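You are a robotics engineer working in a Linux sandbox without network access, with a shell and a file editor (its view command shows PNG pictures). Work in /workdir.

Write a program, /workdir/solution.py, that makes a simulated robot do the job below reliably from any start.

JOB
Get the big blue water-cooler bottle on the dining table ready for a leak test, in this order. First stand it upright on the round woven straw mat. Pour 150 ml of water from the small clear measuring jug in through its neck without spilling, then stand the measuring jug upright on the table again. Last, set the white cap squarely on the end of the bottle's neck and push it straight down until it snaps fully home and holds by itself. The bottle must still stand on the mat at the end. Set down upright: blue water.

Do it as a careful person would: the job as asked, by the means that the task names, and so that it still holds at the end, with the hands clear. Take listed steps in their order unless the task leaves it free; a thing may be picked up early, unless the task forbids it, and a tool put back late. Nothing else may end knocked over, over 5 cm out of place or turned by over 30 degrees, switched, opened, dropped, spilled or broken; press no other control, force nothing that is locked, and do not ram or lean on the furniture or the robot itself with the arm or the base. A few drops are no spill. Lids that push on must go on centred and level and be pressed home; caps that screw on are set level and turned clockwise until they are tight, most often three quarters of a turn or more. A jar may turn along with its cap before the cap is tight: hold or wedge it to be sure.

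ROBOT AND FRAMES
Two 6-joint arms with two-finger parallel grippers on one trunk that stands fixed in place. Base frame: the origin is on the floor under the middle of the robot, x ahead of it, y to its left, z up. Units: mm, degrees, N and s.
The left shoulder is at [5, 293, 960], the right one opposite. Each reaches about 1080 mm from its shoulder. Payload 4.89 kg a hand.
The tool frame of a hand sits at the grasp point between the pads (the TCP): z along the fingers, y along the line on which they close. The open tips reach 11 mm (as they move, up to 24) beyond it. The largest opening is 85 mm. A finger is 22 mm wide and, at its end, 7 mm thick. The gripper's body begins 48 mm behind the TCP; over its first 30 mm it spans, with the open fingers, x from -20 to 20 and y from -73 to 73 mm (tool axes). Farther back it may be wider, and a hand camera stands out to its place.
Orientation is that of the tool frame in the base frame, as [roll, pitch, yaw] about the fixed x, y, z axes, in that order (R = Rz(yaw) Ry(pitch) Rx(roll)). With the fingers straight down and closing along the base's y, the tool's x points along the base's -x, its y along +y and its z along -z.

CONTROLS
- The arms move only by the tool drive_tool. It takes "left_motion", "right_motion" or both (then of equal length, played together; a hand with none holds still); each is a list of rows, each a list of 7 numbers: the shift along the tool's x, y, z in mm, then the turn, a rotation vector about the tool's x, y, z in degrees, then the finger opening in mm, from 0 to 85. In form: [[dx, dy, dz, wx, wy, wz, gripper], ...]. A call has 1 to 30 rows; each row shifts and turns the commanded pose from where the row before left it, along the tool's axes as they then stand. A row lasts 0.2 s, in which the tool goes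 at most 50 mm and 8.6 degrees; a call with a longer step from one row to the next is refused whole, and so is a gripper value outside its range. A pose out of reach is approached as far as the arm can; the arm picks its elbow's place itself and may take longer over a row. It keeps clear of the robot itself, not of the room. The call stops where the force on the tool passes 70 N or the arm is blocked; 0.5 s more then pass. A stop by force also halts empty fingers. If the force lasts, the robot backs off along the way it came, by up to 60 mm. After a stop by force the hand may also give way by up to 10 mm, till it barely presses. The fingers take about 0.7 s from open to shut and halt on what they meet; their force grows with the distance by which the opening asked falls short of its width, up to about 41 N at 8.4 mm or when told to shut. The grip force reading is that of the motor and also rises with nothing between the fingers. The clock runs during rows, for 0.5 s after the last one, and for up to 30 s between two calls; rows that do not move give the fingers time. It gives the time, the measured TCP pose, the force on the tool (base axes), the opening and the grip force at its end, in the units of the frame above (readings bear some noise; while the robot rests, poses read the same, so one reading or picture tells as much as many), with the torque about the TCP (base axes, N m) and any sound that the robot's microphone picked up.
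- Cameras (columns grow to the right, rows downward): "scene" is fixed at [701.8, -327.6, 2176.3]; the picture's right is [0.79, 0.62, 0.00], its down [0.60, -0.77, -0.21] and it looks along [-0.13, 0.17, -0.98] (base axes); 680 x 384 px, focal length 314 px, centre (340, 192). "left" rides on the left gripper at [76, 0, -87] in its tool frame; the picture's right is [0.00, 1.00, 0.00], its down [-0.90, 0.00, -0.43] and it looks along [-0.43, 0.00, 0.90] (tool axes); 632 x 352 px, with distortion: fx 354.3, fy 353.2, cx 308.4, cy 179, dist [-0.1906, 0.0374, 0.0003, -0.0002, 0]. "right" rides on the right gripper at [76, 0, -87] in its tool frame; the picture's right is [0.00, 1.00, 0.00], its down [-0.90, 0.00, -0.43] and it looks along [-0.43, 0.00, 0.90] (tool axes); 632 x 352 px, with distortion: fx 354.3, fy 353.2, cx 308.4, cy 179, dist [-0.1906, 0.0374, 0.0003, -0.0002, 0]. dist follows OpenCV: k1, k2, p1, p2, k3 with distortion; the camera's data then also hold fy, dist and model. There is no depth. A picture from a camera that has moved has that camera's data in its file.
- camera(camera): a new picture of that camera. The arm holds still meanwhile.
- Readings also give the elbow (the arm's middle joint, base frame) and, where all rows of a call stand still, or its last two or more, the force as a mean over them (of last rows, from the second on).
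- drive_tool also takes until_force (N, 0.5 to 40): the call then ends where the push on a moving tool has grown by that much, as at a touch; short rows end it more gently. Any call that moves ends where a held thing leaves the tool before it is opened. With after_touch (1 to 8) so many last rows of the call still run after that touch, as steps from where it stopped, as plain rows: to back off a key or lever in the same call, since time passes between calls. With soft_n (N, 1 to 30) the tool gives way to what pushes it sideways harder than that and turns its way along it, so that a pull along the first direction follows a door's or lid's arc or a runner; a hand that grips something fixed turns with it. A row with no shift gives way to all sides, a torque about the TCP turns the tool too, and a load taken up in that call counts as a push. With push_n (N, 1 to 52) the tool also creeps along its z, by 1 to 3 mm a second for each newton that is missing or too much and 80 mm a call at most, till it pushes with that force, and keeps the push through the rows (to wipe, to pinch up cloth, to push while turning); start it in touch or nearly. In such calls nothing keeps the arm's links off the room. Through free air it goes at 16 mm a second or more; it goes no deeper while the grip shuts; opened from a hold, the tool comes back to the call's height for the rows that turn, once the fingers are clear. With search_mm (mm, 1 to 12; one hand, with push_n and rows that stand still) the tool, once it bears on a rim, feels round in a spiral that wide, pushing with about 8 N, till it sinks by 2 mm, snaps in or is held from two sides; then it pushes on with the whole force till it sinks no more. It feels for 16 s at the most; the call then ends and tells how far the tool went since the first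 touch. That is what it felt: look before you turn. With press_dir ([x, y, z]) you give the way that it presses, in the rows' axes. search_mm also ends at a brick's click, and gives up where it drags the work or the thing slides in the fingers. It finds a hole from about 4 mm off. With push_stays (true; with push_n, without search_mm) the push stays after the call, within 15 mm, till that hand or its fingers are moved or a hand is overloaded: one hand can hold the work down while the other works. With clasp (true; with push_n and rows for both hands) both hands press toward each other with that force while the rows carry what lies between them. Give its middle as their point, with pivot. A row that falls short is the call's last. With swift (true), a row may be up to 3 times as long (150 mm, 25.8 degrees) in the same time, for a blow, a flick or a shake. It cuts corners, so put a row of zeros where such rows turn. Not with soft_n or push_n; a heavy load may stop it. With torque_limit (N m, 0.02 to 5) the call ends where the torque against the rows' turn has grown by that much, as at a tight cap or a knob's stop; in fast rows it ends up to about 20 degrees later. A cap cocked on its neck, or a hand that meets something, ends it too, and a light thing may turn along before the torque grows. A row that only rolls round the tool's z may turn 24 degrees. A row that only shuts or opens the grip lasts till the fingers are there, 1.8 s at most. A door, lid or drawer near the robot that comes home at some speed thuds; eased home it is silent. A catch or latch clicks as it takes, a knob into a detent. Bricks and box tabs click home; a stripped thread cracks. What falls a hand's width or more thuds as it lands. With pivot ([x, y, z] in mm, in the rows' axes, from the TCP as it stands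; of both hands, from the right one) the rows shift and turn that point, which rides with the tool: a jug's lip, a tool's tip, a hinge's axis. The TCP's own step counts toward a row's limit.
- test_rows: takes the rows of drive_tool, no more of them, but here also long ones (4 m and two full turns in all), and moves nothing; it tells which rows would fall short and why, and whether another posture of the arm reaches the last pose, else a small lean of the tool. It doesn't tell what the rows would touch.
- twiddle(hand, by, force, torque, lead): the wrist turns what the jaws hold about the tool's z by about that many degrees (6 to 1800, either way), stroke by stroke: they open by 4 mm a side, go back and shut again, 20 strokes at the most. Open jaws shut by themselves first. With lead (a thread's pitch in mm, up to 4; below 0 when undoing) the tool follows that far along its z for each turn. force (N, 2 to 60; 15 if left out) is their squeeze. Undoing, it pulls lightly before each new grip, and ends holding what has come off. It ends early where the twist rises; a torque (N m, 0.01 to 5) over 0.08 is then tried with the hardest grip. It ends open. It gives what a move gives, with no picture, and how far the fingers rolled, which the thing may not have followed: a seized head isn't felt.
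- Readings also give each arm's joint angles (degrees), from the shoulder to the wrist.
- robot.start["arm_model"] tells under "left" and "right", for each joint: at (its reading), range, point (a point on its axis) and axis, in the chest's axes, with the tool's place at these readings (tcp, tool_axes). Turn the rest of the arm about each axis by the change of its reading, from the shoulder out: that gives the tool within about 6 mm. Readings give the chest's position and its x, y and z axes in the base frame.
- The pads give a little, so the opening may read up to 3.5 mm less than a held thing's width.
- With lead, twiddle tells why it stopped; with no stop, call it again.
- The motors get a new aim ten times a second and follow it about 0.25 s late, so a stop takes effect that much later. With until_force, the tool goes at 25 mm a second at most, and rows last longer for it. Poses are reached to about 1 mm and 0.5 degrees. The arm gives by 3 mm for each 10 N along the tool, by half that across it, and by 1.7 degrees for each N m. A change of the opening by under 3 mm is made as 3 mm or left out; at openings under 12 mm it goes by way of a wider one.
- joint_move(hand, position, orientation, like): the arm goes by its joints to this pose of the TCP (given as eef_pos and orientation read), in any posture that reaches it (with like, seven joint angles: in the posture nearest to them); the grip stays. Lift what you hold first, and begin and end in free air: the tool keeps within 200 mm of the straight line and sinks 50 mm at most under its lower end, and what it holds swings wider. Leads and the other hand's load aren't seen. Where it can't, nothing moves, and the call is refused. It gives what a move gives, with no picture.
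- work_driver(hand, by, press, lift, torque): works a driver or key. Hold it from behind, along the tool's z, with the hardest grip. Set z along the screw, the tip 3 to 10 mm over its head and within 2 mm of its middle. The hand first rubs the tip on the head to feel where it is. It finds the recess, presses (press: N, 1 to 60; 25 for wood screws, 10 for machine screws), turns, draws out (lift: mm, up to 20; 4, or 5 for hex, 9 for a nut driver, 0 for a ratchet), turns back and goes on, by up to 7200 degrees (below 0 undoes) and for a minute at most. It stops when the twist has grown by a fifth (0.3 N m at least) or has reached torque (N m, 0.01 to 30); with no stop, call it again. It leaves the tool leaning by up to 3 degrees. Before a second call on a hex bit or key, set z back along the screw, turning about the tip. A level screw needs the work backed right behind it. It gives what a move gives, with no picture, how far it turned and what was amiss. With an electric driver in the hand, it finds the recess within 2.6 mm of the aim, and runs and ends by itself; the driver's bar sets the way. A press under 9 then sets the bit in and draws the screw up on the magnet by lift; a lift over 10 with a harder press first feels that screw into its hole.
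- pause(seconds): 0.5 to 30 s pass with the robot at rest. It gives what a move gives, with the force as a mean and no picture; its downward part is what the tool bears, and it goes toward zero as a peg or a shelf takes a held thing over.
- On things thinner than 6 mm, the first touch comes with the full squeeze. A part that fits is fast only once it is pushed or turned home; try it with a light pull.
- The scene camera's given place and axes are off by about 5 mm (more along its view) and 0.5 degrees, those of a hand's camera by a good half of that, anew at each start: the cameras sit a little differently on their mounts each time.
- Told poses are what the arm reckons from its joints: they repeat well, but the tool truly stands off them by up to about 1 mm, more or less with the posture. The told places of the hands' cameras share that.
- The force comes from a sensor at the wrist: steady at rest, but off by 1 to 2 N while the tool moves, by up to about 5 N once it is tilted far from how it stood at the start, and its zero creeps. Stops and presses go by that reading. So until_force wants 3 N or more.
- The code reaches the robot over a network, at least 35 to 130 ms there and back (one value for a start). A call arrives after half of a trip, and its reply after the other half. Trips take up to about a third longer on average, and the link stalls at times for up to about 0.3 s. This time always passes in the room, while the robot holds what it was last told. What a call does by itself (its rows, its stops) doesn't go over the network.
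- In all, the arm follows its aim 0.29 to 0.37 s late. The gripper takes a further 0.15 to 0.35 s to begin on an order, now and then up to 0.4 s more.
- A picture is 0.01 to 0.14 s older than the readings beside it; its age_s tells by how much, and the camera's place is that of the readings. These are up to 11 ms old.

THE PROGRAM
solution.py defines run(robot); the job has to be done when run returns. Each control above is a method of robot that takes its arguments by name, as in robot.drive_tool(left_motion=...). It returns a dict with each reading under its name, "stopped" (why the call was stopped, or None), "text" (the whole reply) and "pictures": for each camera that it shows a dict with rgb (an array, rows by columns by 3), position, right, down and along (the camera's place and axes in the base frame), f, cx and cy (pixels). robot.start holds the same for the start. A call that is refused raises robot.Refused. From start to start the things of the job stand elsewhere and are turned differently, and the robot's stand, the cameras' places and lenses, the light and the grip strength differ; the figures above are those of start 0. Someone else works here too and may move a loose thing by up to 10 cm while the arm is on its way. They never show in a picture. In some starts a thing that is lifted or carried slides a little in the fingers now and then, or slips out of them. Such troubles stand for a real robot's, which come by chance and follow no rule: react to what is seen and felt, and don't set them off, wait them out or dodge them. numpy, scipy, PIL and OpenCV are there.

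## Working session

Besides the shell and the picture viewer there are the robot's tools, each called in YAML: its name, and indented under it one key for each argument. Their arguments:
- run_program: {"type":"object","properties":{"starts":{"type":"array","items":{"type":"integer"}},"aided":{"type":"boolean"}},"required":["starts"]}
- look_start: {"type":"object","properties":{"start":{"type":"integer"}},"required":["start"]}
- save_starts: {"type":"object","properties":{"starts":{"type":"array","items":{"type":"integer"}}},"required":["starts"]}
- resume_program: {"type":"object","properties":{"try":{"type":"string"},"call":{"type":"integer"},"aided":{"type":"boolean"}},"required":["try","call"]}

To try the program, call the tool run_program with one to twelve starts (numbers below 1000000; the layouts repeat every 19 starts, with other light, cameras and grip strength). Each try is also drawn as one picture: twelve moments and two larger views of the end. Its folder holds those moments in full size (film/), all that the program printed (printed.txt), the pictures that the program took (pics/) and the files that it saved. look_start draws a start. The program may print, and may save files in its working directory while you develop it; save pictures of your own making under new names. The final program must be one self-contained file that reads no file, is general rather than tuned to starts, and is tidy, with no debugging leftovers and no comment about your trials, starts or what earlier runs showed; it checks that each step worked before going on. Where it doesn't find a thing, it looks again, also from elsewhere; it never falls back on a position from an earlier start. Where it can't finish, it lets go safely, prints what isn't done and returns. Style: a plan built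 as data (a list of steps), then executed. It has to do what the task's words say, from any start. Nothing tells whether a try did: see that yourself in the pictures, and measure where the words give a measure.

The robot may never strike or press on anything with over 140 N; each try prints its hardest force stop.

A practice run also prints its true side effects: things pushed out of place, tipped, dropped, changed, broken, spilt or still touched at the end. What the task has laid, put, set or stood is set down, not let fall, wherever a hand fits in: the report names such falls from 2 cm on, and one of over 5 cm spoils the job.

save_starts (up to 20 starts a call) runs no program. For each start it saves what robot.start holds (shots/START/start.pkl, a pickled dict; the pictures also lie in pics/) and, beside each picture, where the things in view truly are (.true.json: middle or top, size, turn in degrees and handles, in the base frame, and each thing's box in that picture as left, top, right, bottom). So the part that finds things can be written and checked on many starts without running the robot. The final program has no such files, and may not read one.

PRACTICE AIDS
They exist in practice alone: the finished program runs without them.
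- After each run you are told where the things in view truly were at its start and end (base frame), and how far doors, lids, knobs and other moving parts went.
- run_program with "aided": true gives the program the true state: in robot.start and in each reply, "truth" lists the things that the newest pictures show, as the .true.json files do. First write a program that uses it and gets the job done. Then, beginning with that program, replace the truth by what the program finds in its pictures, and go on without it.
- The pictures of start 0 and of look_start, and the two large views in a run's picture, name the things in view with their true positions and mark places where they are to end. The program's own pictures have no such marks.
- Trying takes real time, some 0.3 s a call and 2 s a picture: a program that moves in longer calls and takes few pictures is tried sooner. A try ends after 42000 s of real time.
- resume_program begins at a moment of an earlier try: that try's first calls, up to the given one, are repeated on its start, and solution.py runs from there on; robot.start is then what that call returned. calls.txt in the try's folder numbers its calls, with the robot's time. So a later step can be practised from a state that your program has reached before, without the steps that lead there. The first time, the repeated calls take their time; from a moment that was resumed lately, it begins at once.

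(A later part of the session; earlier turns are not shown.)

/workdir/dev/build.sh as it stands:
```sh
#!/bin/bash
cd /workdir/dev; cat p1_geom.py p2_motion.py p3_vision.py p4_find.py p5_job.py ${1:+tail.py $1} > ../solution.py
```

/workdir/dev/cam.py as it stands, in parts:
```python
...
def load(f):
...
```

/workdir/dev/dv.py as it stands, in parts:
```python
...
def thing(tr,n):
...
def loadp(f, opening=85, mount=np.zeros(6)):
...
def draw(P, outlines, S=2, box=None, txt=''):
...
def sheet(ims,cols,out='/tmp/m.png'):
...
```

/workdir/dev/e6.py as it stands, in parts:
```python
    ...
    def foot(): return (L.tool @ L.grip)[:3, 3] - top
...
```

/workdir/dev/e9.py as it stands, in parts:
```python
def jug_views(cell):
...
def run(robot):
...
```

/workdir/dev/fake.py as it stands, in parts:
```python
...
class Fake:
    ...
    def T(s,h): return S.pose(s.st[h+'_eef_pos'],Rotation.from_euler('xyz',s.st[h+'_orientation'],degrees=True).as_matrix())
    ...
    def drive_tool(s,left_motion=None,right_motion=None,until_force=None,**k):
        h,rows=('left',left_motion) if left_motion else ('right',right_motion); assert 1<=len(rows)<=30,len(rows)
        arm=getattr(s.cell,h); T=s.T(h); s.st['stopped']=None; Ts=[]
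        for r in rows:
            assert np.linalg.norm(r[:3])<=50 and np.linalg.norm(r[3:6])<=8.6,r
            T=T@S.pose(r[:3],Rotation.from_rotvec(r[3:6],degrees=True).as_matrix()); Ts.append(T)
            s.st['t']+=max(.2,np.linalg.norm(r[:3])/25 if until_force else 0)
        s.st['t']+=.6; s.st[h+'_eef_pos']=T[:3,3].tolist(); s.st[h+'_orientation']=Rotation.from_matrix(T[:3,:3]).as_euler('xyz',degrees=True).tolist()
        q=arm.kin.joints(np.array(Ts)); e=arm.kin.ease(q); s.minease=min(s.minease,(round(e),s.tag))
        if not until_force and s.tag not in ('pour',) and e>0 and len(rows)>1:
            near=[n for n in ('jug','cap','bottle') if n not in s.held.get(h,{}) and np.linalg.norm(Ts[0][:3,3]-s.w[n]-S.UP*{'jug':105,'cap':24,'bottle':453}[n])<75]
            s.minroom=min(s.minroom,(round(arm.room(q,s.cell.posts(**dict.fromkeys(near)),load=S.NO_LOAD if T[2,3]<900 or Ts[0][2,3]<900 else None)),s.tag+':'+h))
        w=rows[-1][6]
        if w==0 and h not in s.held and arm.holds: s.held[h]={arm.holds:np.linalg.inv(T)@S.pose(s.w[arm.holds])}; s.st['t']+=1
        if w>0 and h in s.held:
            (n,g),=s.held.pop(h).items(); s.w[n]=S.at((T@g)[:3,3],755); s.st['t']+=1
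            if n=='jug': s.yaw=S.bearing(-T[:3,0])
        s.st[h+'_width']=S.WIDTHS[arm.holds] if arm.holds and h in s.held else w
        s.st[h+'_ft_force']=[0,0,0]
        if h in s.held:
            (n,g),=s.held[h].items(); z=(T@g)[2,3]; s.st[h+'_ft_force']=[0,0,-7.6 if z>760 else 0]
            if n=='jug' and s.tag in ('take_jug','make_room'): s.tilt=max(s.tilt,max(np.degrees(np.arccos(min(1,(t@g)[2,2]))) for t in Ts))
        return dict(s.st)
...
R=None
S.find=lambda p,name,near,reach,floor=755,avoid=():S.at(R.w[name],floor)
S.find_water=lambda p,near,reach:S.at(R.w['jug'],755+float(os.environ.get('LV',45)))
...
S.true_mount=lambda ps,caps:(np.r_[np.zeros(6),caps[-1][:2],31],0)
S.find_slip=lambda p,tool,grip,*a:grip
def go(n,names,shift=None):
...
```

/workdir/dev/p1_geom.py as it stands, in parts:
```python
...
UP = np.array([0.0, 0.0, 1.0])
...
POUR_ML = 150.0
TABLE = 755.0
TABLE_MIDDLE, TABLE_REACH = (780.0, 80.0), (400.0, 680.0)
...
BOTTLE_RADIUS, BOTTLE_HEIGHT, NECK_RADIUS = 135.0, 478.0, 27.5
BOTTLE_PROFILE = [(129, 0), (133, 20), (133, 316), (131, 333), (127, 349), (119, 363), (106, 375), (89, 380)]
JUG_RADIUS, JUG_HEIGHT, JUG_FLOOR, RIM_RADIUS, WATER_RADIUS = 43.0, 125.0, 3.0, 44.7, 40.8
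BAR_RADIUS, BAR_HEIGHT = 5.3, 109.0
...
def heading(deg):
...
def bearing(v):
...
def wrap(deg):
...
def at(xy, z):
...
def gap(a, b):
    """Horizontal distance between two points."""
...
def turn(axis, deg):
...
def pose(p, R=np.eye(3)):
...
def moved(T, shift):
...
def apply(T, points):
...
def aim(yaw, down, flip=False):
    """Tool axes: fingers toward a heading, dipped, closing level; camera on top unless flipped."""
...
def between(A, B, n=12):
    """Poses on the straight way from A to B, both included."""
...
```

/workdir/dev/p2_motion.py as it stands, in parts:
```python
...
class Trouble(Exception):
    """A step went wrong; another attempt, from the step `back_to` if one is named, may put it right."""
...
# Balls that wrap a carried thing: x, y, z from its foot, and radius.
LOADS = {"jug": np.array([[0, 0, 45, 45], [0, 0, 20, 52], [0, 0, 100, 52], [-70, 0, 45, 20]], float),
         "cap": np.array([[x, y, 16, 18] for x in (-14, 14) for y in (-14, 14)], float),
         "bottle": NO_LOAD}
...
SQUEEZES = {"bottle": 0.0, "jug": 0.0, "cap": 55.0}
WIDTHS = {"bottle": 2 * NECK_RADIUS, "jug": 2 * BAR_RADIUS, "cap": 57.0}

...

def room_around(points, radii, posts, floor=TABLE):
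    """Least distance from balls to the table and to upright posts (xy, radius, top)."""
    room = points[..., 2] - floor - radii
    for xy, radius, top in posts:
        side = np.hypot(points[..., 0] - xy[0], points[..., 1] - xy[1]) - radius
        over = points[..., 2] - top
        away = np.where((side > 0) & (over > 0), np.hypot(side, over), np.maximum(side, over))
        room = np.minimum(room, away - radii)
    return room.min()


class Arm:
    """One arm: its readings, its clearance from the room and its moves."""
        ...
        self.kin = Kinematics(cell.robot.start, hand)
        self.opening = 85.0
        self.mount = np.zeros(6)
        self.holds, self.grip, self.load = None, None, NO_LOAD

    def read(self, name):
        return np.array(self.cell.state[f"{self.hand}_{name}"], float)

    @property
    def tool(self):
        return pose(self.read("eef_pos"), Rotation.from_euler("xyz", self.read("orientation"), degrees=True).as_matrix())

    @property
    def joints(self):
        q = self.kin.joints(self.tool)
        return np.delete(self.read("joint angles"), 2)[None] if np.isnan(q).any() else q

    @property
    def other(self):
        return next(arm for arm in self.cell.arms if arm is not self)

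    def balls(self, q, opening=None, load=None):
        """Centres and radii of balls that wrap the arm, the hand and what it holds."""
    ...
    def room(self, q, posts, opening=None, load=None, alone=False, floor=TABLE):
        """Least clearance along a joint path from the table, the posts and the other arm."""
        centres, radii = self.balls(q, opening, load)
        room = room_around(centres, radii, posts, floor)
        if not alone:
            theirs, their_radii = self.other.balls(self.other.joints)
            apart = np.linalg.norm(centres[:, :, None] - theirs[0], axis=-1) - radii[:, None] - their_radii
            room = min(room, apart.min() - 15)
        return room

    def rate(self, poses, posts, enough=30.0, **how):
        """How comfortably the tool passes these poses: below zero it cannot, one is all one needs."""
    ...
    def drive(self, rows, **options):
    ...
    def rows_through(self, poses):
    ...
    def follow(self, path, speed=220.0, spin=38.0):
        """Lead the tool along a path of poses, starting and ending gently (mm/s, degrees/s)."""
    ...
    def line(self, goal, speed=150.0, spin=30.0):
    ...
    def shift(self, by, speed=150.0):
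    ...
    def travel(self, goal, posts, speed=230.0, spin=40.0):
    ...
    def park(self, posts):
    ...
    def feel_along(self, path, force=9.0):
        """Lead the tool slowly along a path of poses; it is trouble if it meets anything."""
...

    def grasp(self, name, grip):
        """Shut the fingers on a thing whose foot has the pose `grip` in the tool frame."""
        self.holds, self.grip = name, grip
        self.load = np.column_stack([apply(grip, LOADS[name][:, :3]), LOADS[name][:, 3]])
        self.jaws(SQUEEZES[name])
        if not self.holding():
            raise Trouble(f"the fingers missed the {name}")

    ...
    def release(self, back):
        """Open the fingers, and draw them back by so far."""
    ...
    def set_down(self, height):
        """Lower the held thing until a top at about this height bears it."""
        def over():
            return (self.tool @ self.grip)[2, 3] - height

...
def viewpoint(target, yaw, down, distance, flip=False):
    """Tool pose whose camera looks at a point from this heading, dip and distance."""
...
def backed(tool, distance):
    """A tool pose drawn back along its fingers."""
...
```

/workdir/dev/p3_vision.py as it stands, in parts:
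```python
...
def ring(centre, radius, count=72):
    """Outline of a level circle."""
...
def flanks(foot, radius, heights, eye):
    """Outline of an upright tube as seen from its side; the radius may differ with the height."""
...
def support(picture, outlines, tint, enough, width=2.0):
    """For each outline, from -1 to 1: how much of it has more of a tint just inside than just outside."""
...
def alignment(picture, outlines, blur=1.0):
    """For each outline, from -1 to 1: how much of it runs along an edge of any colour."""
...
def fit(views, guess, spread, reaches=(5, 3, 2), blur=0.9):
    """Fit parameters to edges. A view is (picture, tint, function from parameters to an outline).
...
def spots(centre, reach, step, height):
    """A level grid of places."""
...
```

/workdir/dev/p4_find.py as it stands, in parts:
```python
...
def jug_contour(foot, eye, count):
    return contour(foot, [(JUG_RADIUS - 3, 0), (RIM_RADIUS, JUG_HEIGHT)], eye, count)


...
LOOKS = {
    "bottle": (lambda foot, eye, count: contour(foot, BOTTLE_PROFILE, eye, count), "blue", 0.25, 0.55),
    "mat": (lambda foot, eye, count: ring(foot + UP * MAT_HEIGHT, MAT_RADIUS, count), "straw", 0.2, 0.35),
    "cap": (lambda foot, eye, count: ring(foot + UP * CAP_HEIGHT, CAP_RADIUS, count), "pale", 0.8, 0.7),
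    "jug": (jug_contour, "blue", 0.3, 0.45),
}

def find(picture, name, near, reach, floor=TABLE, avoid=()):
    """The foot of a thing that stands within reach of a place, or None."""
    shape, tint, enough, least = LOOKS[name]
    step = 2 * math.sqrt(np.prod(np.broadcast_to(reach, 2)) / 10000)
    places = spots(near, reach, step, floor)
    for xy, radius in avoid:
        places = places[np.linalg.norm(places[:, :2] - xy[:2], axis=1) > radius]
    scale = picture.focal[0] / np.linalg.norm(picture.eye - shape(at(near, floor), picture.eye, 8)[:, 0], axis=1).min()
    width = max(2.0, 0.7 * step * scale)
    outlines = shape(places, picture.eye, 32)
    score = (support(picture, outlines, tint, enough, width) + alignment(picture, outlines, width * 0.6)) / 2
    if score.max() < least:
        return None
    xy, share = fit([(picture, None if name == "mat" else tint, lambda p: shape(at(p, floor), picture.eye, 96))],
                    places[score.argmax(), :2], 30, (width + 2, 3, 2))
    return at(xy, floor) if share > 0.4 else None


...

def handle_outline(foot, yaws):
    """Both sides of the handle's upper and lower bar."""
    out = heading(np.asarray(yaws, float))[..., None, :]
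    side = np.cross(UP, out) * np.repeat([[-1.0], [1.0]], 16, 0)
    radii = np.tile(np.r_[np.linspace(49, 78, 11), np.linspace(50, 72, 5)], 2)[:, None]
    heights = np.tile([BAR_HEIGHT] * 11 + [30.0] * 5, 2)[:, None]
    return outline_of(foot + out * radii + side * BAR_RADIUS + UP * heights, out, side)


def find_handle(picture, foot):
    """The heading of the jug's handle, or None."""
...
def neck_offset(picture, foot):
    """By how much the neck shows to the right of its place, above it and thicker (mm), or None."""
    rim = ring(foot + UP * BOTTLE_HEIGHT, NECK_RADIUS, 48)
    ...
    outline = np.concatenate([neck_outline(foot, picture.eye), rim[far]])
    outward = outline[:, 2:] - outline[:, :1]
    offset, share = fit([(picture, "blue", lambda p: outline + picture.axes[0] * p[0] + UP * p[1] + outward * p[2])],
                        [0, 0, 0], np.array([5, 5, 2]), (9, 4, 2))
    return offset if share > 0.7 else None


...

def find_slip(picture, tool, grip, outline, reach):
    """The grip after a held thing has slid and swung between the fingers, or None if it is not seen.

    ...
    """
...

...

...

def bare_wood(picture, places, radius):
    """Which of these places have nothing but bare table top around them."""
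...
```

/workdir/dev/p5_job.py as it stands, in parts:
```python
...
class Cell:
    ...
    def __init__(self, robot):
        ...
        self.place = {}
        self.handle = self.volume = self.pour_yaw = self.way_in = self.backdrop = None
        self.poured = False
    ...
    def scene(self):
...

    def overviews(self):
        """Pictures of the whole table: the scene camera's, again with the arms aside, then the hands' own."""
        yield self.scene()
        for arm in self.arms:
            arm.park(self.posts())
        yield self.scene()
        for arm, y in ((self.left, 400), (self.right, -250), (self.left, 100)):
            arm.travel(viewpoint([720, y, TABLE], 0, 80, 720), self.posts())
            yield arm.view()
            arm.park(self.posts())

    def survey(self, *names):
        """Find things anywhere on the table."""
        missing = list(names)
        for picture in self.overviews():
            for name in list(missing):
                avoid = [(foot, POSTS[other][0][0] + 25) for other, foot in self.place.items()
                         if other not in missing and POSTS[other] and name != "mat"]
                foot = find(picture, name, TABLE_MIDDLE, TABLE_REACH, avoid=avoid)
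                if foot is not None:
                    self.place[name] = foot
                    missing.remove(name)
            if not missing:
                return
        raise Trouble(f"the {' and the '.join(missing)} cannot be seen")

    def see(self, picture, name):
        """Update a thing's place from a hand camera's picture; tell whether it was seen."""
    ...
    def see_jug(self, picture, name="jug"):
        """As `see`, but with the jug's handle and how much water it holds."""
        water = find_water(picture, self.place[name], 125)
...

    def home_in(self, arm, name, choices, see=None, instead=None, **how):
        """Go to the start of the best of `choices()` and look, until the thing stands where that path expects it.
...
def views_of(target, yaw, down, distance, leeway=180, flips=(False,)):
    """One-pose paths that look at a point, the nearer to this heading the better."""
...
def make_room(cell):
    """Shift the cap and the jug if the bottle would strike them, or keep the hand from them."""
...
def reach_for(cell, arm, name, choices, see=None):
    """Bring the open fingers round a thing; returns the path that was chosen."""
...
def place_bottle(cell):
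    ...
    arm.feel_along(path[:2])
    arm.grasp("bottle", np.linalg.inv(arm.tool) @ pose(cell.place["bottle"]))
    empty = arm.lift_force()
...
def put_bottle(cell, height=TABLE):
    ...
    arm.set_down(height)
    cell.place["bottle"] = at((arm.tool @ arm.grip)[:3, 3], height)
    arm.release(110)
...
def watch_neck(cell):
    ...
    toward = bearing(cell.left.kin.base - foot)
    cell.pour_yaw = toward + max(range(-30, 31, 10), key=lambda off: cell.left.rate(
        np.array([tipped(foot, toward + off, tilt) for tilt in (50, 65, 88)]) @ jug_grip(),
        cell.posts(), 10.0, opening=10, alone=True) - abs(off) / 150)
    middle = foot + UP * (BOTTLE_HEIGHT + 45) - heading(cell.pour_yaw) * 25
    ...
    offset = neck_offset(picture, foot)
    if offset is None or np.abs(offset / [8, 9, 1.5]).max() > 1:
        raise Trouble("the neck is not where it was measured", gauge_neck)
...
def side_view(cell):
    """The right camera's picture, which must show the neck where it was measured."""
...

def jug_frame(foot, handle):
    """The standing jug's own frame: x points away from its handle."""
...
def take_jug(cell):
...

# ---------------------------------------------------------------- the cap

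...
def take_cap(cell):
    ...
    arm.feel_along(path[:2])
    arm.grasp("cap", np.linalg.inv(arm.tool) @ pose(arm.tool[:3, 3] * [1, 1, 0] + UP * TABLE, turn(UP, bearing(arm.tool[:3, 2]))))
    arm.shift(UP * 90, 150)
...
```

View /tmp/m.png

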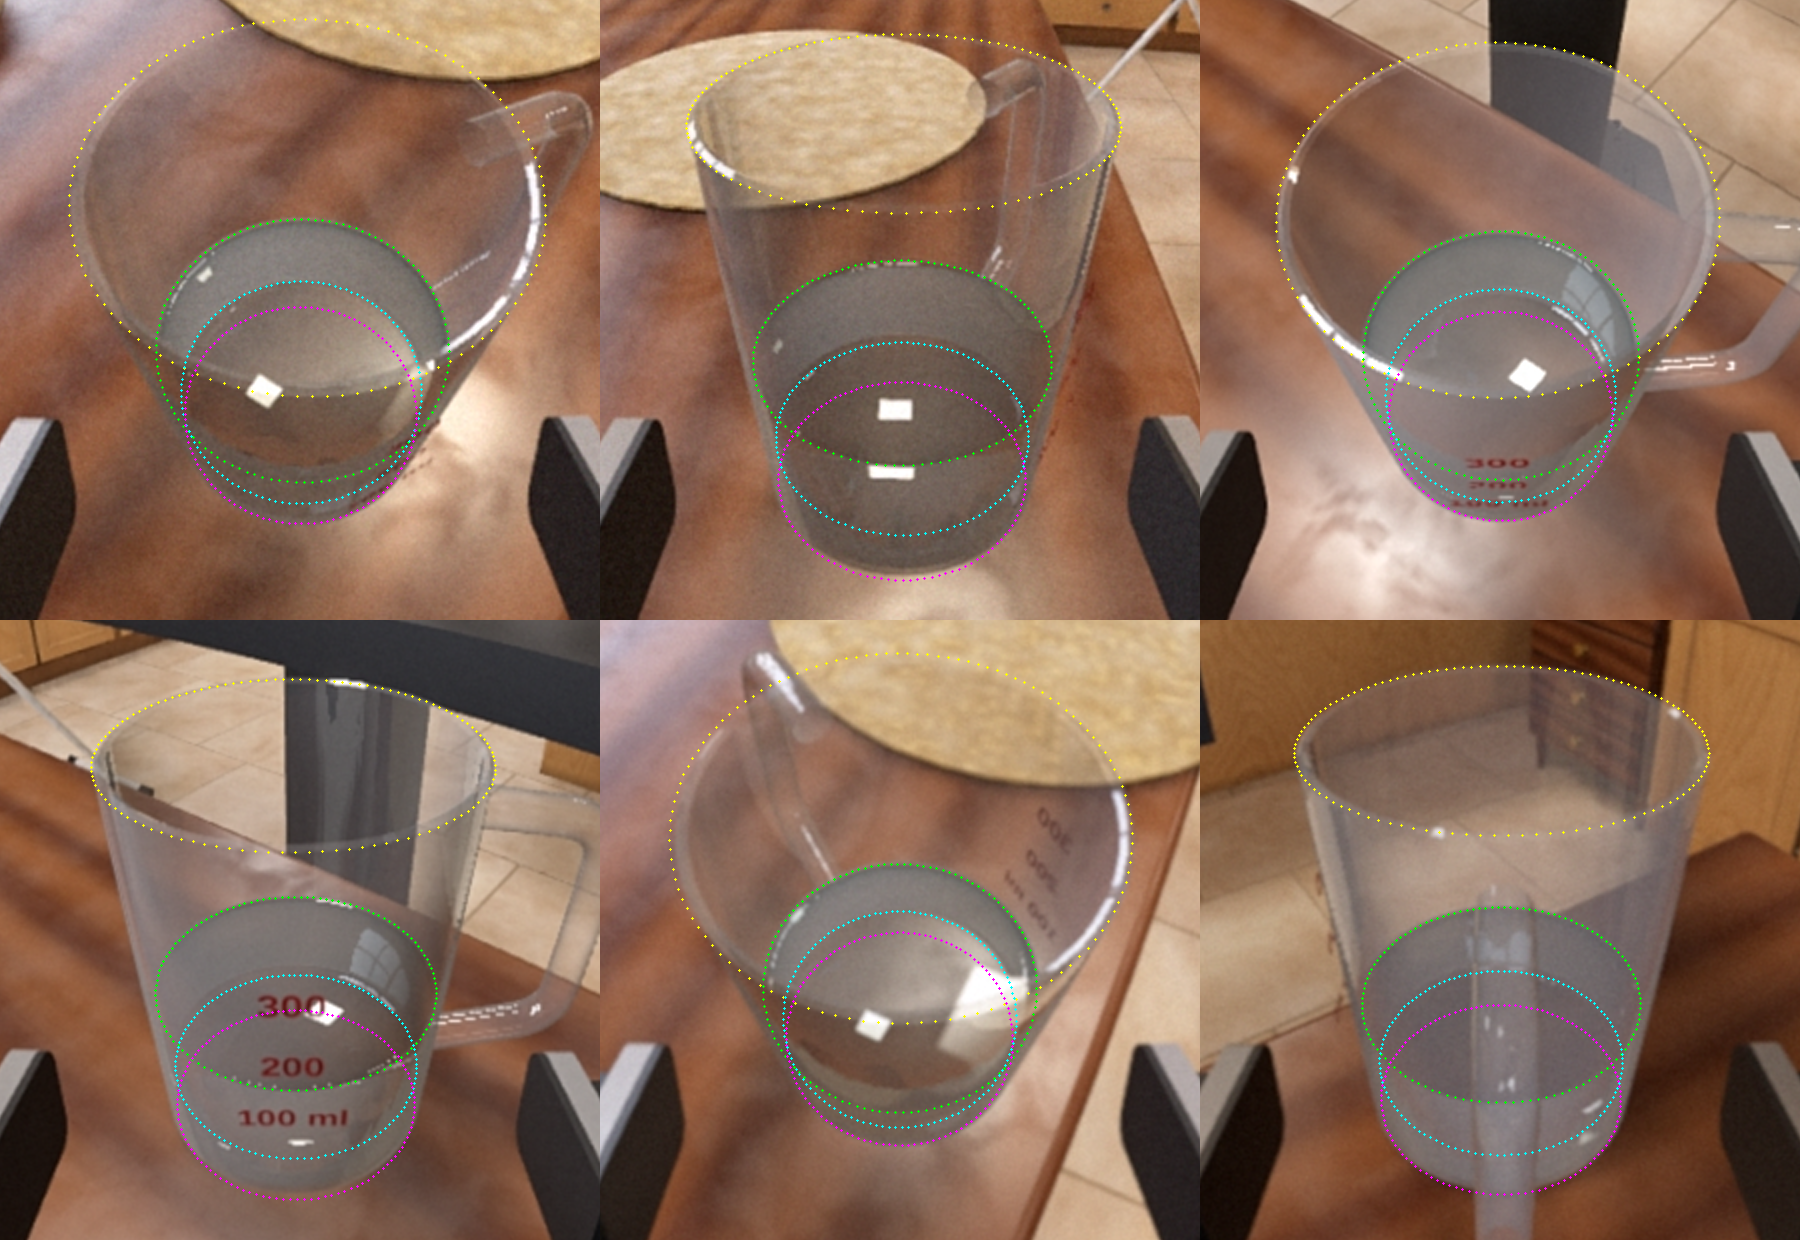

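```bash
cd /workdir; cat > /tmp/t7.py <<'E'
exec(open('/workdir/dev/dv.py').read())
P=loadp('runs/011_start7/v03_left_true_camera.pkl'); S=loadp('runs/011_start7/v04_scene_true_camera.pkl')
near=np.array([851.7,199.5,755]); print(find(P,'cap',near,125))
shape,tint,enough,least=LOOKS['cap']; o=shape(at([850,200],755),P.eye,32)
print(support(P,o,tint,enough,4),alignment(P,o,2.4))
c=find(S,'cap',TABLE_MIDDLE,TABLE_REACH,avoid=[(np.array([740,-388]),160),(np.array([510,410]),70)]); print(c)
E0=loadp('runs/006_start0/v23_left_jug_held.pkl',None); t=thing(E0.truth,'measuring'); foot=np.array(t['centre'])-21*heading(t['yaw']); foot[2]=t['foot_top_z'][0]
r,s=fit([(E0,None,lambda p:ring(p,44.7,120))],foot+UP*125,30,(16,8,4,2)); print(r-foot,s)
for z0 in (3,10):
    fl,s=fit([(E0,None,lambda p:ring(p,38.5,120))],r-UP*(125-z0),30,(6,4,2)); print(fl-r+UP*125,s)
sheet([draw(P,[o],1),draw(S,[ring(c+UP*32,31)] if c is not None else [],1),draw(E0,[ring(fl,38.5)],2,(200,0,520,180))],2)
E
python3 /tmp/t7.py
```

```text
None
0.9605845212936401 0.9675019996290044
[ 848.67 -499.86  755.  ]
[ -0.52  -0.3  128.78] 0.9512195121951219
[2.09 2.92 0.4 ] 0.7789473684210526
[2.09 2.91 0.42] 0.7894736842105263
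```

View /tmp/m.png

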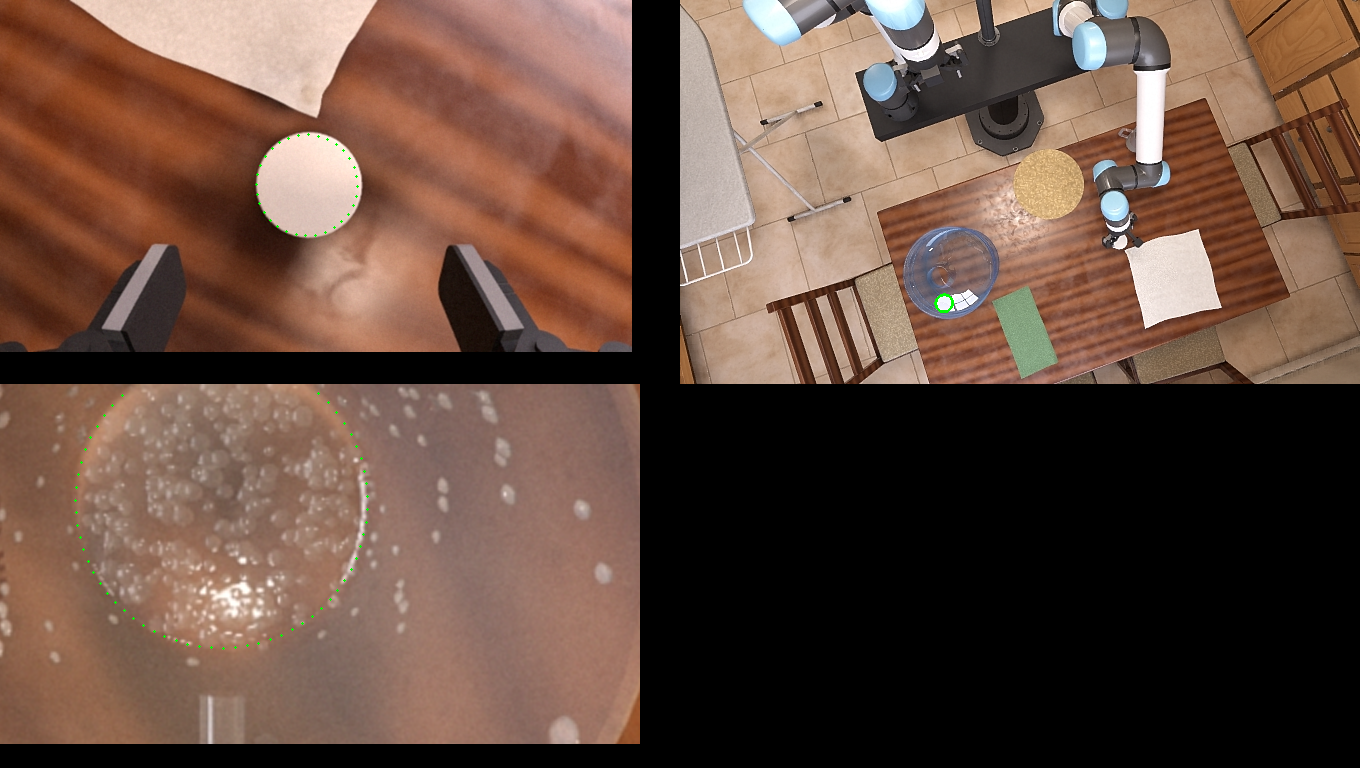

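```bash
cd /workdir; cat > /tmp/t8.py <<'E'
exec(open('/workdir/dev/dv.py').read())
rad=lambda z:38.5+0.036*(z-755)
for n in (3,6,18):
    fs=sorted(glob.glob(f'runs/011_start{n}/v*jug_views.pkl'))+sorted(glob.glob(f'runs/011_start{n}/v*make_room.pkl'))[:1]+sorted(glob.glob(f'runs/011_start{n}/v*take_jug.pkl'))[-1:]
    c=pickle.load(open(fs[0],'rb'))['cell']
    Ps=[loadp(f,None,c['mount'][0]) for f in fs]; foot=c['place']['jug']; names=['o62','o40','top','pre']
    best=max(range(30,62),key=lambda z:sum(support(P,ring(foot+UP*z,40.3,60),'teal',.25) for P in Ps))
    for tint in ('teal',None):
      out=''
      for sub in ([0],[1],[2],[3],[0,2],[1,2],[2,3],[0,3],[1,3],[0,1,2]):
        if max(sub)>=len(Ps): continue
        w,s=fit([(Ps[i],tint,lambda p:ring(p,rad(p[2]),120)) for i in sub],foot+UP*best,30,(4,3,2))
        out+=f" {'+'.join(names[i] for i in sub)} {w[2]-755:.1f}({s:.1f})"
      print(n,tint,out)
E
python3 /tmp/t8.py; python3 - <<'E'
import pickle
s=pickle.load(open('/workdir/shots/0/start.pkl','rb')); print(s['arm_model']['left']['range'])
E
```

```text
3 teal  o62 54.8(0.6) o40 51.8(0.6) top 54.7(1.0) o62+top 54.7(0.8) o40+top 54.4(0.8) o62+o40+top 54.5(0.7)
3 None  o62 54.1(0.6) o40 54.3(0.9) top 46.2(0.8) o62+top 54.4(0.7) o40+top 54.3(0.9) o62+o40+top 54.3(0.8)
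6 teal  o62 52.6(0.6) o40 53.5(0.6) top 52.4(1.0) pre 51.7(1.0) o62+top 51.7(0.8) o40+top 52.5(0.8) top+pre 52.1(1.0) o62+pre 52.8(0.8) o40+pre 52.9(0.7) o62+o40+top 52.3(0.7)
6 None  o62 52.5(0.8) o40 52.3(0.8) top 42.9(0.8) pre 51.4(0.9) o62+top 50.7(0.7) o40+top 52.0(0.8) top+pre 52.9(0.8) o62+pre 52.4(0.8) o40+pre 53.0(0.8) o62+o40+top 52.1(0.7)
18 teal  o62 45.0(0.6) o40 43.1(0.6) top 48.0(1.0) pre 46.7(1.0) o62+top 46.8(0.8) o40+top 46.1(0.8) top+pre 46.5(1.0) o62+pre 46.9(0.7) o40+pre 45.8(0.7) o62+o40+top 46.1(0.7)
18 None  o62 44.0(0.7) o40 47.3(0.8) top 46.0(0.9) pre 46.6(1.0) o62+top 46.8(0.8) o40+top 46.4(0.8) top+pre 46.7(1.0) o62+pre 46.4(0.9) o40+pre 46.2(0.8) o62+o40+top 46.1(0.8)
[[-170.0, 170.0], [-95.0, 112.0], [0.0, 0.0], [2.0, 164.0], [-66.0, 273.0], [-170.0, 170.0], [-175.0, 175.0]]
```

```bash
cd /workdir/dev; python3 - <<'E'
def sub(f,a,b):
    s=open(f).read(); assert s.count(a)==1,(f,a,s.count(a)); open(f,'w').write(s.replace(a,b))
def cut(f,a,b,new):
    s=open(f).read(); i=s.index(a); j=s.index(b,i) if b else len(s); open(f,'w').write(s[:i]+new+s[j:])
sub('p1_geom.py','''JUG_RADIUS, JUG_HEIGHT, JUG_FLOOR, RIM_RADIUS, WATER_RADIUS = 43.0, 125.0, 3.0, 44.7, 40.8''',
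'''JUG_HEIGHT, JUG_FLOOR, BASE_RADIUS, RIM_RADIUS, BORE_RADIUS, BORE_TAPER = 125.0, 4.0, 40.0, 44.7, 38.5, 0.036''')
sub('p2_motion.py','''[-70, 0, 45, 20]]''','''[-70, 0, 45, 20], [-70, 0, 97, 20]]''')
sub('p2_motion.py','''"jug": 2 * BAR_RADIUS''','''"jug": 5.0''')
sub('p2_motion.py','''    def grasp(self, name, grip):
        """Shut the fingers on a thing whose foot has the pose `grip` in the tool frame."""
        self.holds, self.grip = name, grip
        self.load = np.column_stack([apply(grip, LOADS[name][:, :3]), LOADS[name][:, 3]])''','''    def grasp(self, name, foot):
        """Shut the fingers on a thing whose foot has this pose; `grip` is that pose in the tool frame."""
        self.holds, self.grip = name, np.linalg.inv(self.tool) @ foot
        self.load = np.column_stack([apply(self.grip, LOADS[name][:, :3]), LOADS[name][:, 3]])''')
sub('p2_motion.py','''    @property
    def other(self):''','''    @property
    def held(self):
        """The pose of the held thing's foot."""
        return self.tool @ self.grip

    @property
    def other(self):''')
sub('p2_motion.py','''(self.tool @ self.grip)[2, 3] - height''','''self.held[2, 3] - height''')
sub('p2_motion.py','''def room_around(points, radii, posts, floor=TABLE):
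    """Least distance from balls to the table and to upright posts (xy, radius, top)."""''','''def room_around(points, radii, posts, floor=TABLE):
    """Distances from balls to the table and to upright posts (xy, radius, top)."""''')
sub('p2_motion.py','''    return room.min()


class Arm''','''    return room


class Arm''')
sub('p2_motion.py','''room = room_around(centres, radii, posts, floor)''','''room = room_around(centres, radii, posts, floor).min()''')
# finding
sub('p4_find.py','''[(JUG_RADIUS - 3, 0), (RIM_RADIUS, JUG_HEIGHT)]''','''[(BASE_RADIUS, 0), (RIM_RADIUS, JUG_HEIGHT)]''')
cut('p4_find.py','def find(','def handle_outline','''def swollen(outline, by):
    """An outline moved outward by so many mm."""
    return outline + (outline[..., 2:, :] - outline[..., :1, :]) * by


def find(picture, name, near, reach, floor=TABLE, posts=()):
    """The foot of a thing that stands within reach of a place, and neither in nor behind a post; or None."""
    shape, tint, enough, least = LOOKS[name]
    step = 2 * math.sqrt(np.prod(np.broadcast_to(reach, 2)) / 10000)
    places = spots(near, reach, step, floor)
    sight = places + (picture.eye - places) * np.linspace(0, 0.3, 7)[:, None, None]
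    places = places[room_around(sight, 10.0, posts, -np.inf).min(0) > 0]
    scale = picture.focal[0] / np.linalg.norm(picture.eye - shape(at(near, floor), picture.eye, 8)[:, 0], axis=1).min()
    width = max(2.0, 0.7 * step * scale)
    outlines = shape(places, picture.eye, 32)
    score = (support(picture, outlines, tint, enough, width) + alignment(picture, outlines, width * 0.6)) / 2
    if score.max() < least:
        return None
    view = picture, None if name == "mat" else tint, lambda p: swollen(shape(at(p, floor), picture.eye, 96), p[2])
    found, share = fit([view], [*places[score.argmax(), :2], 0], np.array([30, 30, 1]), (width + 2, 3, 2))
    return at(found, floor) if share > 0.4 else None


def bore(height):
    """The jug's inner radius at a height above its foot."""
    return BORE_RADIUS + BORE_TAPER * height


def water_outline(middle, count=120):
    return ring(middle, bore(middle[..., 2:] - TABLE)[..., 0, None], count)


def find_water(picture, near, reach):
    """The middle of the water's surface in the standing jug, or None."""
    step = max(1.5, reach / 40)
    places = np.concatenate([spots(near, reach, step, TABLE + level) for level in (12, 26, 40, 54, 68, 82)])
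    score = support(picture, water_outline(places, 24), "teal", 0.25, 4.0)
    if score.max() < 0.5:
        return None
    middle, share = fit([(picture, "teal", water_outline)], places[score.argmax()], 30, (8, 4, 2))
    return middle if share > 0.75 else None


''')
sub('p4_find.py','''    outward = outline[:, 2:] - outline[:, :1]
    offset, share = fit([(picture, "blue", lambda p: outline + picture.axes[0] * p[0] + UP * p[1] + outward * p[2])],
                        [0, 0, 0], np.array([5, 5, 2]), (9, 4, 2))
''','''    shifts = np.array(list(itertools.product(range(-14, 15), repeat=2)), float)
    across = np.array([picture.axes[0], UP])
    score = support(picture, outline + (shifts @ across)[:, None, None], "blue", 0.25)
    offset, share = fit([(picture, "blue", lambda p: swollen(outline, p[2]) + p[:2] @ across)],
                        [*shifts[score.argmax()], 0], np.array([5, 5, 2]), (4, 3, 2))
''')
cut('p4_find.py','def find_slip(','def bare_wood','''def find_slip(picture, frame, outline, reach):
    """How a held thing has slid and swung in the x-z plane of `frame`, as a motion in the room; or None.

    `outline` is where it is expected, `reach` the most that it may have slid along x and z and swung.
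    """
    local = apply(np.linalg.inv(frame), outline)

    def posed(slips):
        flat = np.reshape(slips, (-1, 3))
        swing = Rotation.from_rotvec(flat[:, 2:] * [0, 1, 0], degrees=True).as_matrix()
        points = np.einsum("sij,nkj->snki", swing, local) + (flat[:, [0, 0, 1]] * [1, 0, 1])[:, None, None]
        return apply(frame, points).reshape(*np.shape(slips)[:-1], *local.shape)

    slips = np.array(list(itertools.product(*[np.linspace(-r, r, 15) for r in reach])))
    score = alignment(picture, posed(slips), 2.0)
    best = np.argmax(score - 0.03 * np.linalg.norm(slips / reach, axis=1))
    slip, share = fit([(picture, None, posed)], slips[best], 5.0, (4, 3, 2))
    if score[best] < 0.25 or share < 0.45:
        return None
    return frame @ pose([slip[0], 0, slip[1]], turn([0, 1, 0], slip[2])) @ np.linalg.inv(frame)


''')
# job
cut('p5_job.py','    def overviews(self):','    def see(self','''    def overviews(self):
        """Pictures of the whole table: the scene camera's, again with the arms aside, then the hands' own."""
        if not self.place:
            yield self.scene()
        for arm in self.arms:
            arm.park(self.posts())
        yield self.scene()
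        for arm, y in ((self.left, 400), (self.right, -250), (self.left, 100)):
            arm.travel(viewpoint([720, y, TABLE], 0, 80, 720), self.posts())
            yield arm.view()
            arm.park(self.posts())

    def survey(self, *names):
        """Find things anywhere on the table."""
        missing = list(names)
        for picture in self.overviews():
            for name in list(missing):
                others = self.posts(**dict.fromkeys(missing)) if name in ("cap", "jug") else ()
                foot = find(picture, name, TABLE_MIDDLE, TABLE_REACH, posts=others)
                if foot is not None:
                    self.place[name] = foot
                    missing.remove(name)
            if not missing:
                return
        raise Trouble(f"the {' and the '.join(missing)} cannot be seen")

''')
cut('p5_job.py','''        """As `see`, but with the jug's handle and how much water it holds."""''','    def home_in','''        """As `see`, but with the jug's handle and the surface of its water."""
        self.water = find_water(picture, self.place[name], 125)
        if self.water is not None:
            self.place[name] = at(self.water, TABLE)
        elif not self.see(picture, name):
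            return False
        self.handle = find_handle(picture, self.place[name])
        return self.handle is not None

''')
sub('p5_job.py','self.handle = self.volume =','self.handle = self.water = self.volume =')
sub('p5_job.py','''arm.grasp("bottle", np.linalg.inv(arm.tool) @ pose(cell.place["bottle"]))''','''arm.grasp("bottle", pose(cell.place["bottle"]))''')
sub('p5_job.py','''at((arm.tool @ arm.grip)[:3, 3], height)''','''at(arm.held[:3, 3], height)''')
sub('p5_job.py','''    cell.pour_yaw = toward + max(range(-30, 31, 10), key=lambda off: cell.left.rate(
        np.array([tipped(foot, toward + off, tilt) for tilt in (50, 65, 88)]) @ jug_grip(),
        cell.posts(), 10.0, opening=10, alone=True) - abs(off) / 150)''','''    cell.pour_yaw = toward + max(range(-30, 31, 10), key=lambda off: min(cell.left.rate(
        np.array([tipped(foot, toward + off, tilt) for tilt in (50, 65, 88)]) @ jug_grip(side),
        cell.posts(), 10.0, opening=5, alone=True) for side in (-1, 1)) - abs(off) / 150)''')
sub('p5_job.py','[8, 9, 1.5]','[14, 14, 1.8]')
cut('p5_job.py','def jug_frame(','# ---------------------------------------------------------------- the cap','''PINCH_RADIUS, PINCH_HEIGHT = 42.5, 107.0


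def jug_frame(foot, lip):
    """A standing jug's frame: x points to the part of the rim that serves as its lip."""
    return pose(foot, turn(UP, lip))


def jug_grip(side, lean=0.0):
    """The tool's pose in that frame: fingers down astride the wall opposite the lip, the camera to one side."""
    return pose([-PINCH_RADIUS, 0, PINCH_HEIGHT], turn([1, 0, 0], lean) @ aim(90 * side, 90))


def jug_grasps(foot, handle, toward=None):
    """Paths down to the wall beside the handle and up again, best with the lip toward a heading."""
    grasps = []
    for off, side, lean in itertools.product((-110, -80, -50, 50, 80, 110), (-1, 1), (0, -18, 18)):
        lip = handle + 180 + off
        tool = jug_frame(foot, lip) @ jug_grip(side, lean)
        penalty = abs(lean) / 50 + abs(off) / 500 + (0 if toward is None else abs(wrap(lip - toward)) / 500)
        grasps.append((np.array([backed(tool, 70), tool, moved(tool, UP * 130)]), penalty))
    return grasps


def look_into_jug(cell):
    return cell.home_in(cell.left, "jug", lambda: views_of(cell.place["jug"] + UP * JUG_HEIGHT, 0, 90, 250), cell.see_jug)[0]


def gauge_water(cell):
    """Measure the water in the standing jug, from above and at a slant."""
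    arm = cell.left
    above = look_into_jug(cell)
    if cell.water is None:
        raise Trouble("the water in the jug cannot be seen")
    path = arm.best([(path, penalty + rank / 5) for rank, down in enumerate((45, 55, 65))
                     for path, penalty in views_of(cell.water + UP * 15, cell.handle + 90, down, 215)], cell.posts())
    if path is None:
        raise Trouble("the jug cannot be seen at a slant")
    arm.travel(path[0], cell.posts())
    water, share = fit([(picture, "teal", water_outline) for picture in (above, arm.view())], cell.water, 30, (6, 3, 2))
    if share < 0.6:
        raise Trouble("the views of the water do not agree")
    cell.volume = volume_under(water[2] - TABLE)


def take_jug(cell):
    """Pinch the jug's wall: held so, it cannot swing in the fingers as it would on its handle."""
    arm = cell.left
    for _ in range(3):
        handle = cell.handle
        path = reach_for(cell, arm, "jug", lambda: jug_grasps(cell.place["jug"], handle, cell.pour_yaw), cell.see_jug)
        if abs(wrap(cell.handle - handle)) < 12:
            break
    arm.feel_along(path[:2])
    foot = cell.place["jug"]
    arm.grasp("jug", jug_frame(foot, cell.handle + 180))
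    arm.grip = np.linalg.inv(arm.tool) @ jug_frame(foot, bearing(foot - arm.tool[:3, 3]))
    arm.shift(UP * 130, 110)


def put_jug(cell):
    """Stand the jug upright at its place."""
    arm, posts = cell.left, cell.posts()
    stands = [jug_frame(cell.place["jug"], lip) @ np.linalg.inv(arm.grip) for lip in range(0, 360, 15)]
    path = arm.best([(np.array([moved(tool, UP * 130), moved(tool, UP * 40)]), 0) for tool in stands], posts)
    if path is None:
        raise Trouble("the jug's place is out of reach")
    arm.travel(path[0], posts, 200, 40)
    arm.set_down(TABLE)
    cell.handle = None
    arm.release(70)


# ---------------------------------------------------------------- pouring

LIP = np.array([RIM_RADIUS, 0, JUG_HEIGHT])
POUR = dict(flow=38.0, head=7.0, behind=5.0, clear=4.0, rise=18.0, back=40.0)
SLICES = np.linspace(JUG_FLOOR, JUG_HEIGHT, 243)


def volume_under(level):
    """Millilitres in the upright jug, filled to this height above its foot."""
    return math.pi * (bore(level) ** 3 - bore(JUG_FLOOR) ** 3) / BORE_TAPER / 3000


def tilt_for(volume, head):
    """The tilt at which so much water stands this high above the jug's lip."""
    tilts = np.radians(np.arange(95, 20, -0.5))[:, None]
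    edge = bore(JUG_HEIGHT) + ((SLICES - JUG_HEIGHT) * np.cos(tilts) - head) / np.sin(tilts)
    u = np.clip(edge / bore(SLICES), -1, 1)
    wet = bore(SLICES) ** 2 * (np.arccos(u) - u * np.sqrt(1 - u * u))
    return np.interp(volume, wet.mean(1) * (JUG_HEIGHT - JUG_FLOOR) / 1000, np.degrees(tilts[:, 0]))


def tipped(bottle, yaw, tilt):
    """The jug's pose with its lip just over the neck and its wall clear of the neck's rim."""
    over = POUR["clear"] + (NECK_RADIUS - POUR["behind"]) / math.tan(math.radians(np.clip(tilt + 2, 40, 90)))
    lip = bottle + UP * (BOTTLE_HEIGHT + over) - heading(yaw) * POUR["behind"]
    R = turn(UP, yaw) @ turn([0, 1, 0], tilt)
    return pose(lip - R @ LIP, R)


def pouring(cell, tilt, shift=(0, 0, 0)):
    """The tool's pose for that."""
    return moved(tipped(cell.place["bottle"], cell.pour_yaw, tilt), shift) @ np.linalg.inv(cell.left.grip)


def ready_tilt(cell):
    """A tilt safely short of that at which the water starts to run."""
    return tilt_for(cell.volume, 0) - 9


def way_to_neck(cell):
    """From upright beside the bottle, up and over to its neck, tilting short of pouring."""
    ready, ways = ready_tilt(cell), []

    def beside(share, off, out, up):
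        return pouring(cell, ready * share, heading(cell.pour_yaw - off) * out + UP * up)

    for start, off in itertools.product(((90, 190, 70), (70, 230, 0), (45, 290, -130), (35, 310, -210)), (90, 60, 38)):
        way = [beside(0, *start), beside(0.7, off, 170, 40), beside(1, max(off, 70), 85, 24), beside(1, 0, 0, 22)]
        ways.append((np.concatenate([between(a, b, 3)[:-1] for a, b in zip(way, way[1:])] + [way[-1:]]), (90 - off) / 500))
    path = cell.left.best(ways, cell.posts(), enough=14.0)
    if path is None:
        raise Trouble("there is no way to the neck with the jug", take_jug)
    return path


def jug_outline(frame, eye):
    """The sides and the rim of the jug in this pose."""
    heights = np.linspace(14, JUG_HEIGHT - 10, 24)
    radii = np.interp(heights, [0, JUG_HEIGHT], [BASE_RADIUS, RIM_RADIUS]) - 0.5
    sides = flanks(np.zeros(3), radii, heights, apply(np.linalg.inv(frame), eye))
    return apply(frame, np.concatenate([sides, ring(UP * JUG_HEIGHT, RIM_RADIUS - 0.5, 24)]))


def bring_jug(cell):
    """Bring the jug's lip over the neck, and see from the side how it now sits in the fingers."""
    arm = cell.left
    way = cell.way_in = way_to_neck(cell)
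    arm.travel(way[0], cell.posts(), 150, 30)
    side_view(cell)
    arm.follow(way[1:], 120, 18)
    picture = side_view(cell)
    picture.rgb -= cell.backdrop.rgb * np.median((picture.rgb + 5) / (cell.backdrop.rgb + 5))
    slip = find_slip(picture, pose(arm.tool[:3, 3], arm.held[:3, :3]), jug_outline(arm.held, picture.eye), (7, 17, 7))
    if slip is None:
        raise Trouble("the jug is not seen over the neck", watch_neck)
    arm.grip = np.linalg.inv(arm.tool) @ slip @ arm.held


def pour(cell):
    arm = cell.left
    p, ready = POUR, ready_tilt(cell)
    arm.line(pouring(cell, ready), 40, 10)
    count = round(POUR_ML / p["flow"] / 0.2)
    tilts = list(tilt_for(cell.volume - np.linspace(0, POUR_ML, count + 1), p["head"]))
    rise = math.ceil((tilts[0] - ready) / p["rise"] / 0.2)
    tilts = list(np.linspace(ready, tilts[0], rise + 1)[1:-1]) + tilts
    tilts += [tilts[-1] - p["back"] * 0.2 * i for i in (1, 2, 3)]
    print("tilts", len(tilts), np.round(tilts, 1))
    arm.drive(arm.rows_through([pouring(cell, t) for t in tilts[-30:]]))
    cell.poured = True


def return_jug(cell):
    arm = cell.left
    if arm.held[2, 2] < 0.95:
        arm.follow(cell.way_in[::-1], 200, 35)
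    put_jug(cell)


''')
sub('p5_job.py','''arm.grasp("cap", np.linalg.inv(arm.tool) @ pose(arm.tool''','''arm.grasp("cap", pose(arm.tool''')
sub('fake.py',"S.find=lambda p,name,near,reach,floor=755,avoid=()","S.fit=lambda v,g,*a:(g,1)\nS.neck_offset=lambda p,f:np.zeros(3) if S.gap(f,R.w['bottle'])<2 else None\nS.find=lambda p,name,near,reach,floor=755,posts=()")
sub('fake.py',"S.find_slip=lambda p,tool,grip,*a:grip","S.find_slip=lambda *a:np.eye(4)")
sub('fake.py',"        if w==0 and h not in s.held and arm.holds:","        if arm.holds and w==S.SQUEEZES[arm.holds] and h not in s.held:")
sub('fake.py',"        if w>0 and h in s.held:","        if not arm.holds and h in s.held:")
sub('fake.py',"s.held[h]={arm.holds:np.linalg.inv(T)@S.pose(s.w[arm.holds])}","s.held[h]={arm.holds:np.linalg.inv(T)@S.pose(s.w[arm.holds],S.turn(S.UP,s.yaw))}")
sub('fake.py',"s.yaw=S.bearing(-T[:3,0])","s.yaw=S.bearing((T@g)[:3,0])")
sub('fake.py',"        s.st[h+'_ft_force']=[0,0,0]\n","        s.st[h+'_ft_force']=[0,0,0]; s.st[h+'_grip_force']=30*(h in s.held)\n")
sub('fake.py',"<75]","<100]")
E
./build.sh; cd ..; S="find_things true_camera make_room place_bottle gauge_neck watch_neck gauge_water take_jug bring_jug pour return_jug take_cap bring_cap"; nproc; for r in "range(0,5)" "range(5,10)" "range(10,15)" "range(15,19)"; do (OMP_NUM_THREADS=1 python3 dev/fake.py "$r" "$S" | grep -v -e tilts -e '^ [0-9. ]*\]$' > "/tmp/f_$r.txt" 2>&1 &) ; done; sleep 60; cat /tmp/f_range*.txt
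```

```text
2
 0 0 20 27 58 76 81 97 109 119 127 TROUBLE return_jug: the jug's place is out of reach | room (-3, 'return_jug:left') ease (22, 'true_camera') pics 17 cpu 2 {} [850. 201.]
 1 0 19 27 60 73 79 89 101 111 120 TROUBLE return_jug: the jug's place is out of reach | room (-3, 'return_jug:left') ease (5, 'true_camera') pics 17 cpu 2 {} [849. 149.]
 2 0 20 27 57 70 75 85 98 108 116 TROUBLE return_jug: the jug's place is out of reach | room (-3, 'return_jug:left') ease (14, 'place_bottle') pics 17 cpu 2 {} [849. 252.]
 3 0 19 56 89 106 112 125 138 148 157 TROUBLE return_jug: the jug's place is out of reach | room (-3, 'return_jug:left') ease (20, 'place_bottle') pics 19 cpu 2 {} [820. 410.]
 4 0 19 28 58 71 77 87 100 110 118 TROUBLE return_jug: the jug's place is out of reach | room (-3, 'return_jug:left') ease (21, 'place_bottle') pics 17 cpu 1 {} [851. 200.]
10 0 20 27 57 74 79 91 104 115 123 TROUBLE return_jug: the jug's place is out of reach | room (-3, 'return_jug:left') ease (21, 'true_camera') pics 17 cpu 2 {} [852. 199.]
11 0 19 27 58 75 81 92 105 116 125 TROUBLE return_jug: the jug's place is out of reach | room (-3, 'return_jug:left') ease (17, 'true_camera') pics 17 cpu 2 {} [900. 199.]
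12 0 20 27 60 74 79 89 101 111 120 TROUBLE return_jug: the jug's place is out of reach | room (-3, 'return_jug:left') ease (8, 'gauge_water') pics 17 cpu 2 {} [848. 199.]
13 0 20 27 58 71 77 87 101 110 119 TROUBLE return_jug: the jug's place is out of reach | room (-3, 'return_jug:left') ease (13, 'true_camera') pics 17 cpu 2 {} [849. 200.]
14 0 19 27 58 71 77 87 100 110 119 TROUBLE return_jug: the jug's place is out of reach | room (-3, 'return_jug:left') ease (18, 'gauge_water') pics 17 cpu 2 {} [849. 199.]
15 0 19 27 58 75 80 91 104 114 122 TROUBLE return_jug: the jug's place is out of reach | room (-3, 'return_jug:left') ease (14, 'true_camera') pics 17 cpu 2 {} [850. 146.]
16 0 19 56 89 102 108 118 131 141 149 TROUBLE return_jug: the jug's place is out of reach | room (-3, 'return_jug:left') ease (19, 'place_bottle') pics 19 cpu 2 {} [721. 470.]
17 0 20 27 58 71 77 87 101 110 118 TROUBLE return_jug: the jug's place is out of reach | room (-3, 'return_jug:left') ease (21, 'true_camera') pics 17 cpu 2 {} [850. 200.]
18 0 19 56 89 103 109 122 134 144 152 TROUBLE return_jug: the jug's place is out of reach | room (-3, 'return_jug:left') ease (20, 'place_bottle') pics 19 cpu 2 {} [870. 322.]
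 5 0 19 27 57 71 76 87 101 111 119 TROUBLE return_jug: the jug's place is out of reach | room (-3, 'return_jug:left') ease (6, 'true_camera') pics 17 cpu 2 {} [849. 197.]
 6 0 20 33 64 75 80 92 105 115 124 TROUBLE return_jug: the jug's place is out of reach | room (-3, 'return_jug:left') ease (22, 'true_camera') pics 17 cpu 1 {} [849. 252.]
 7 0 20 27 59 75 81 93 106 116 125 TROUBLE return_jug: the jug's place is out of reach | room (-3, 'return_jug:left') ease (19, 'true_camera') pics 17 cpu 2 {} [850. 201.]
 8 0 20 28 61 75 80 93 105 115 123 TROUBLE return_jug: the jug's place is out of reach | room (-3, 'return_jug:left') ease (21, 'true_camera') pics 17 cpu 2 {} [850. 147.]
 9 0 20 28 59 72 78 88 101 111 120 TROUBLE return_jug: the jug's place is out of reach | room (-3, 'return_jug:left') ease (18, 'true_camera') pics 17 cpu 2 {} [850. 250.]
```

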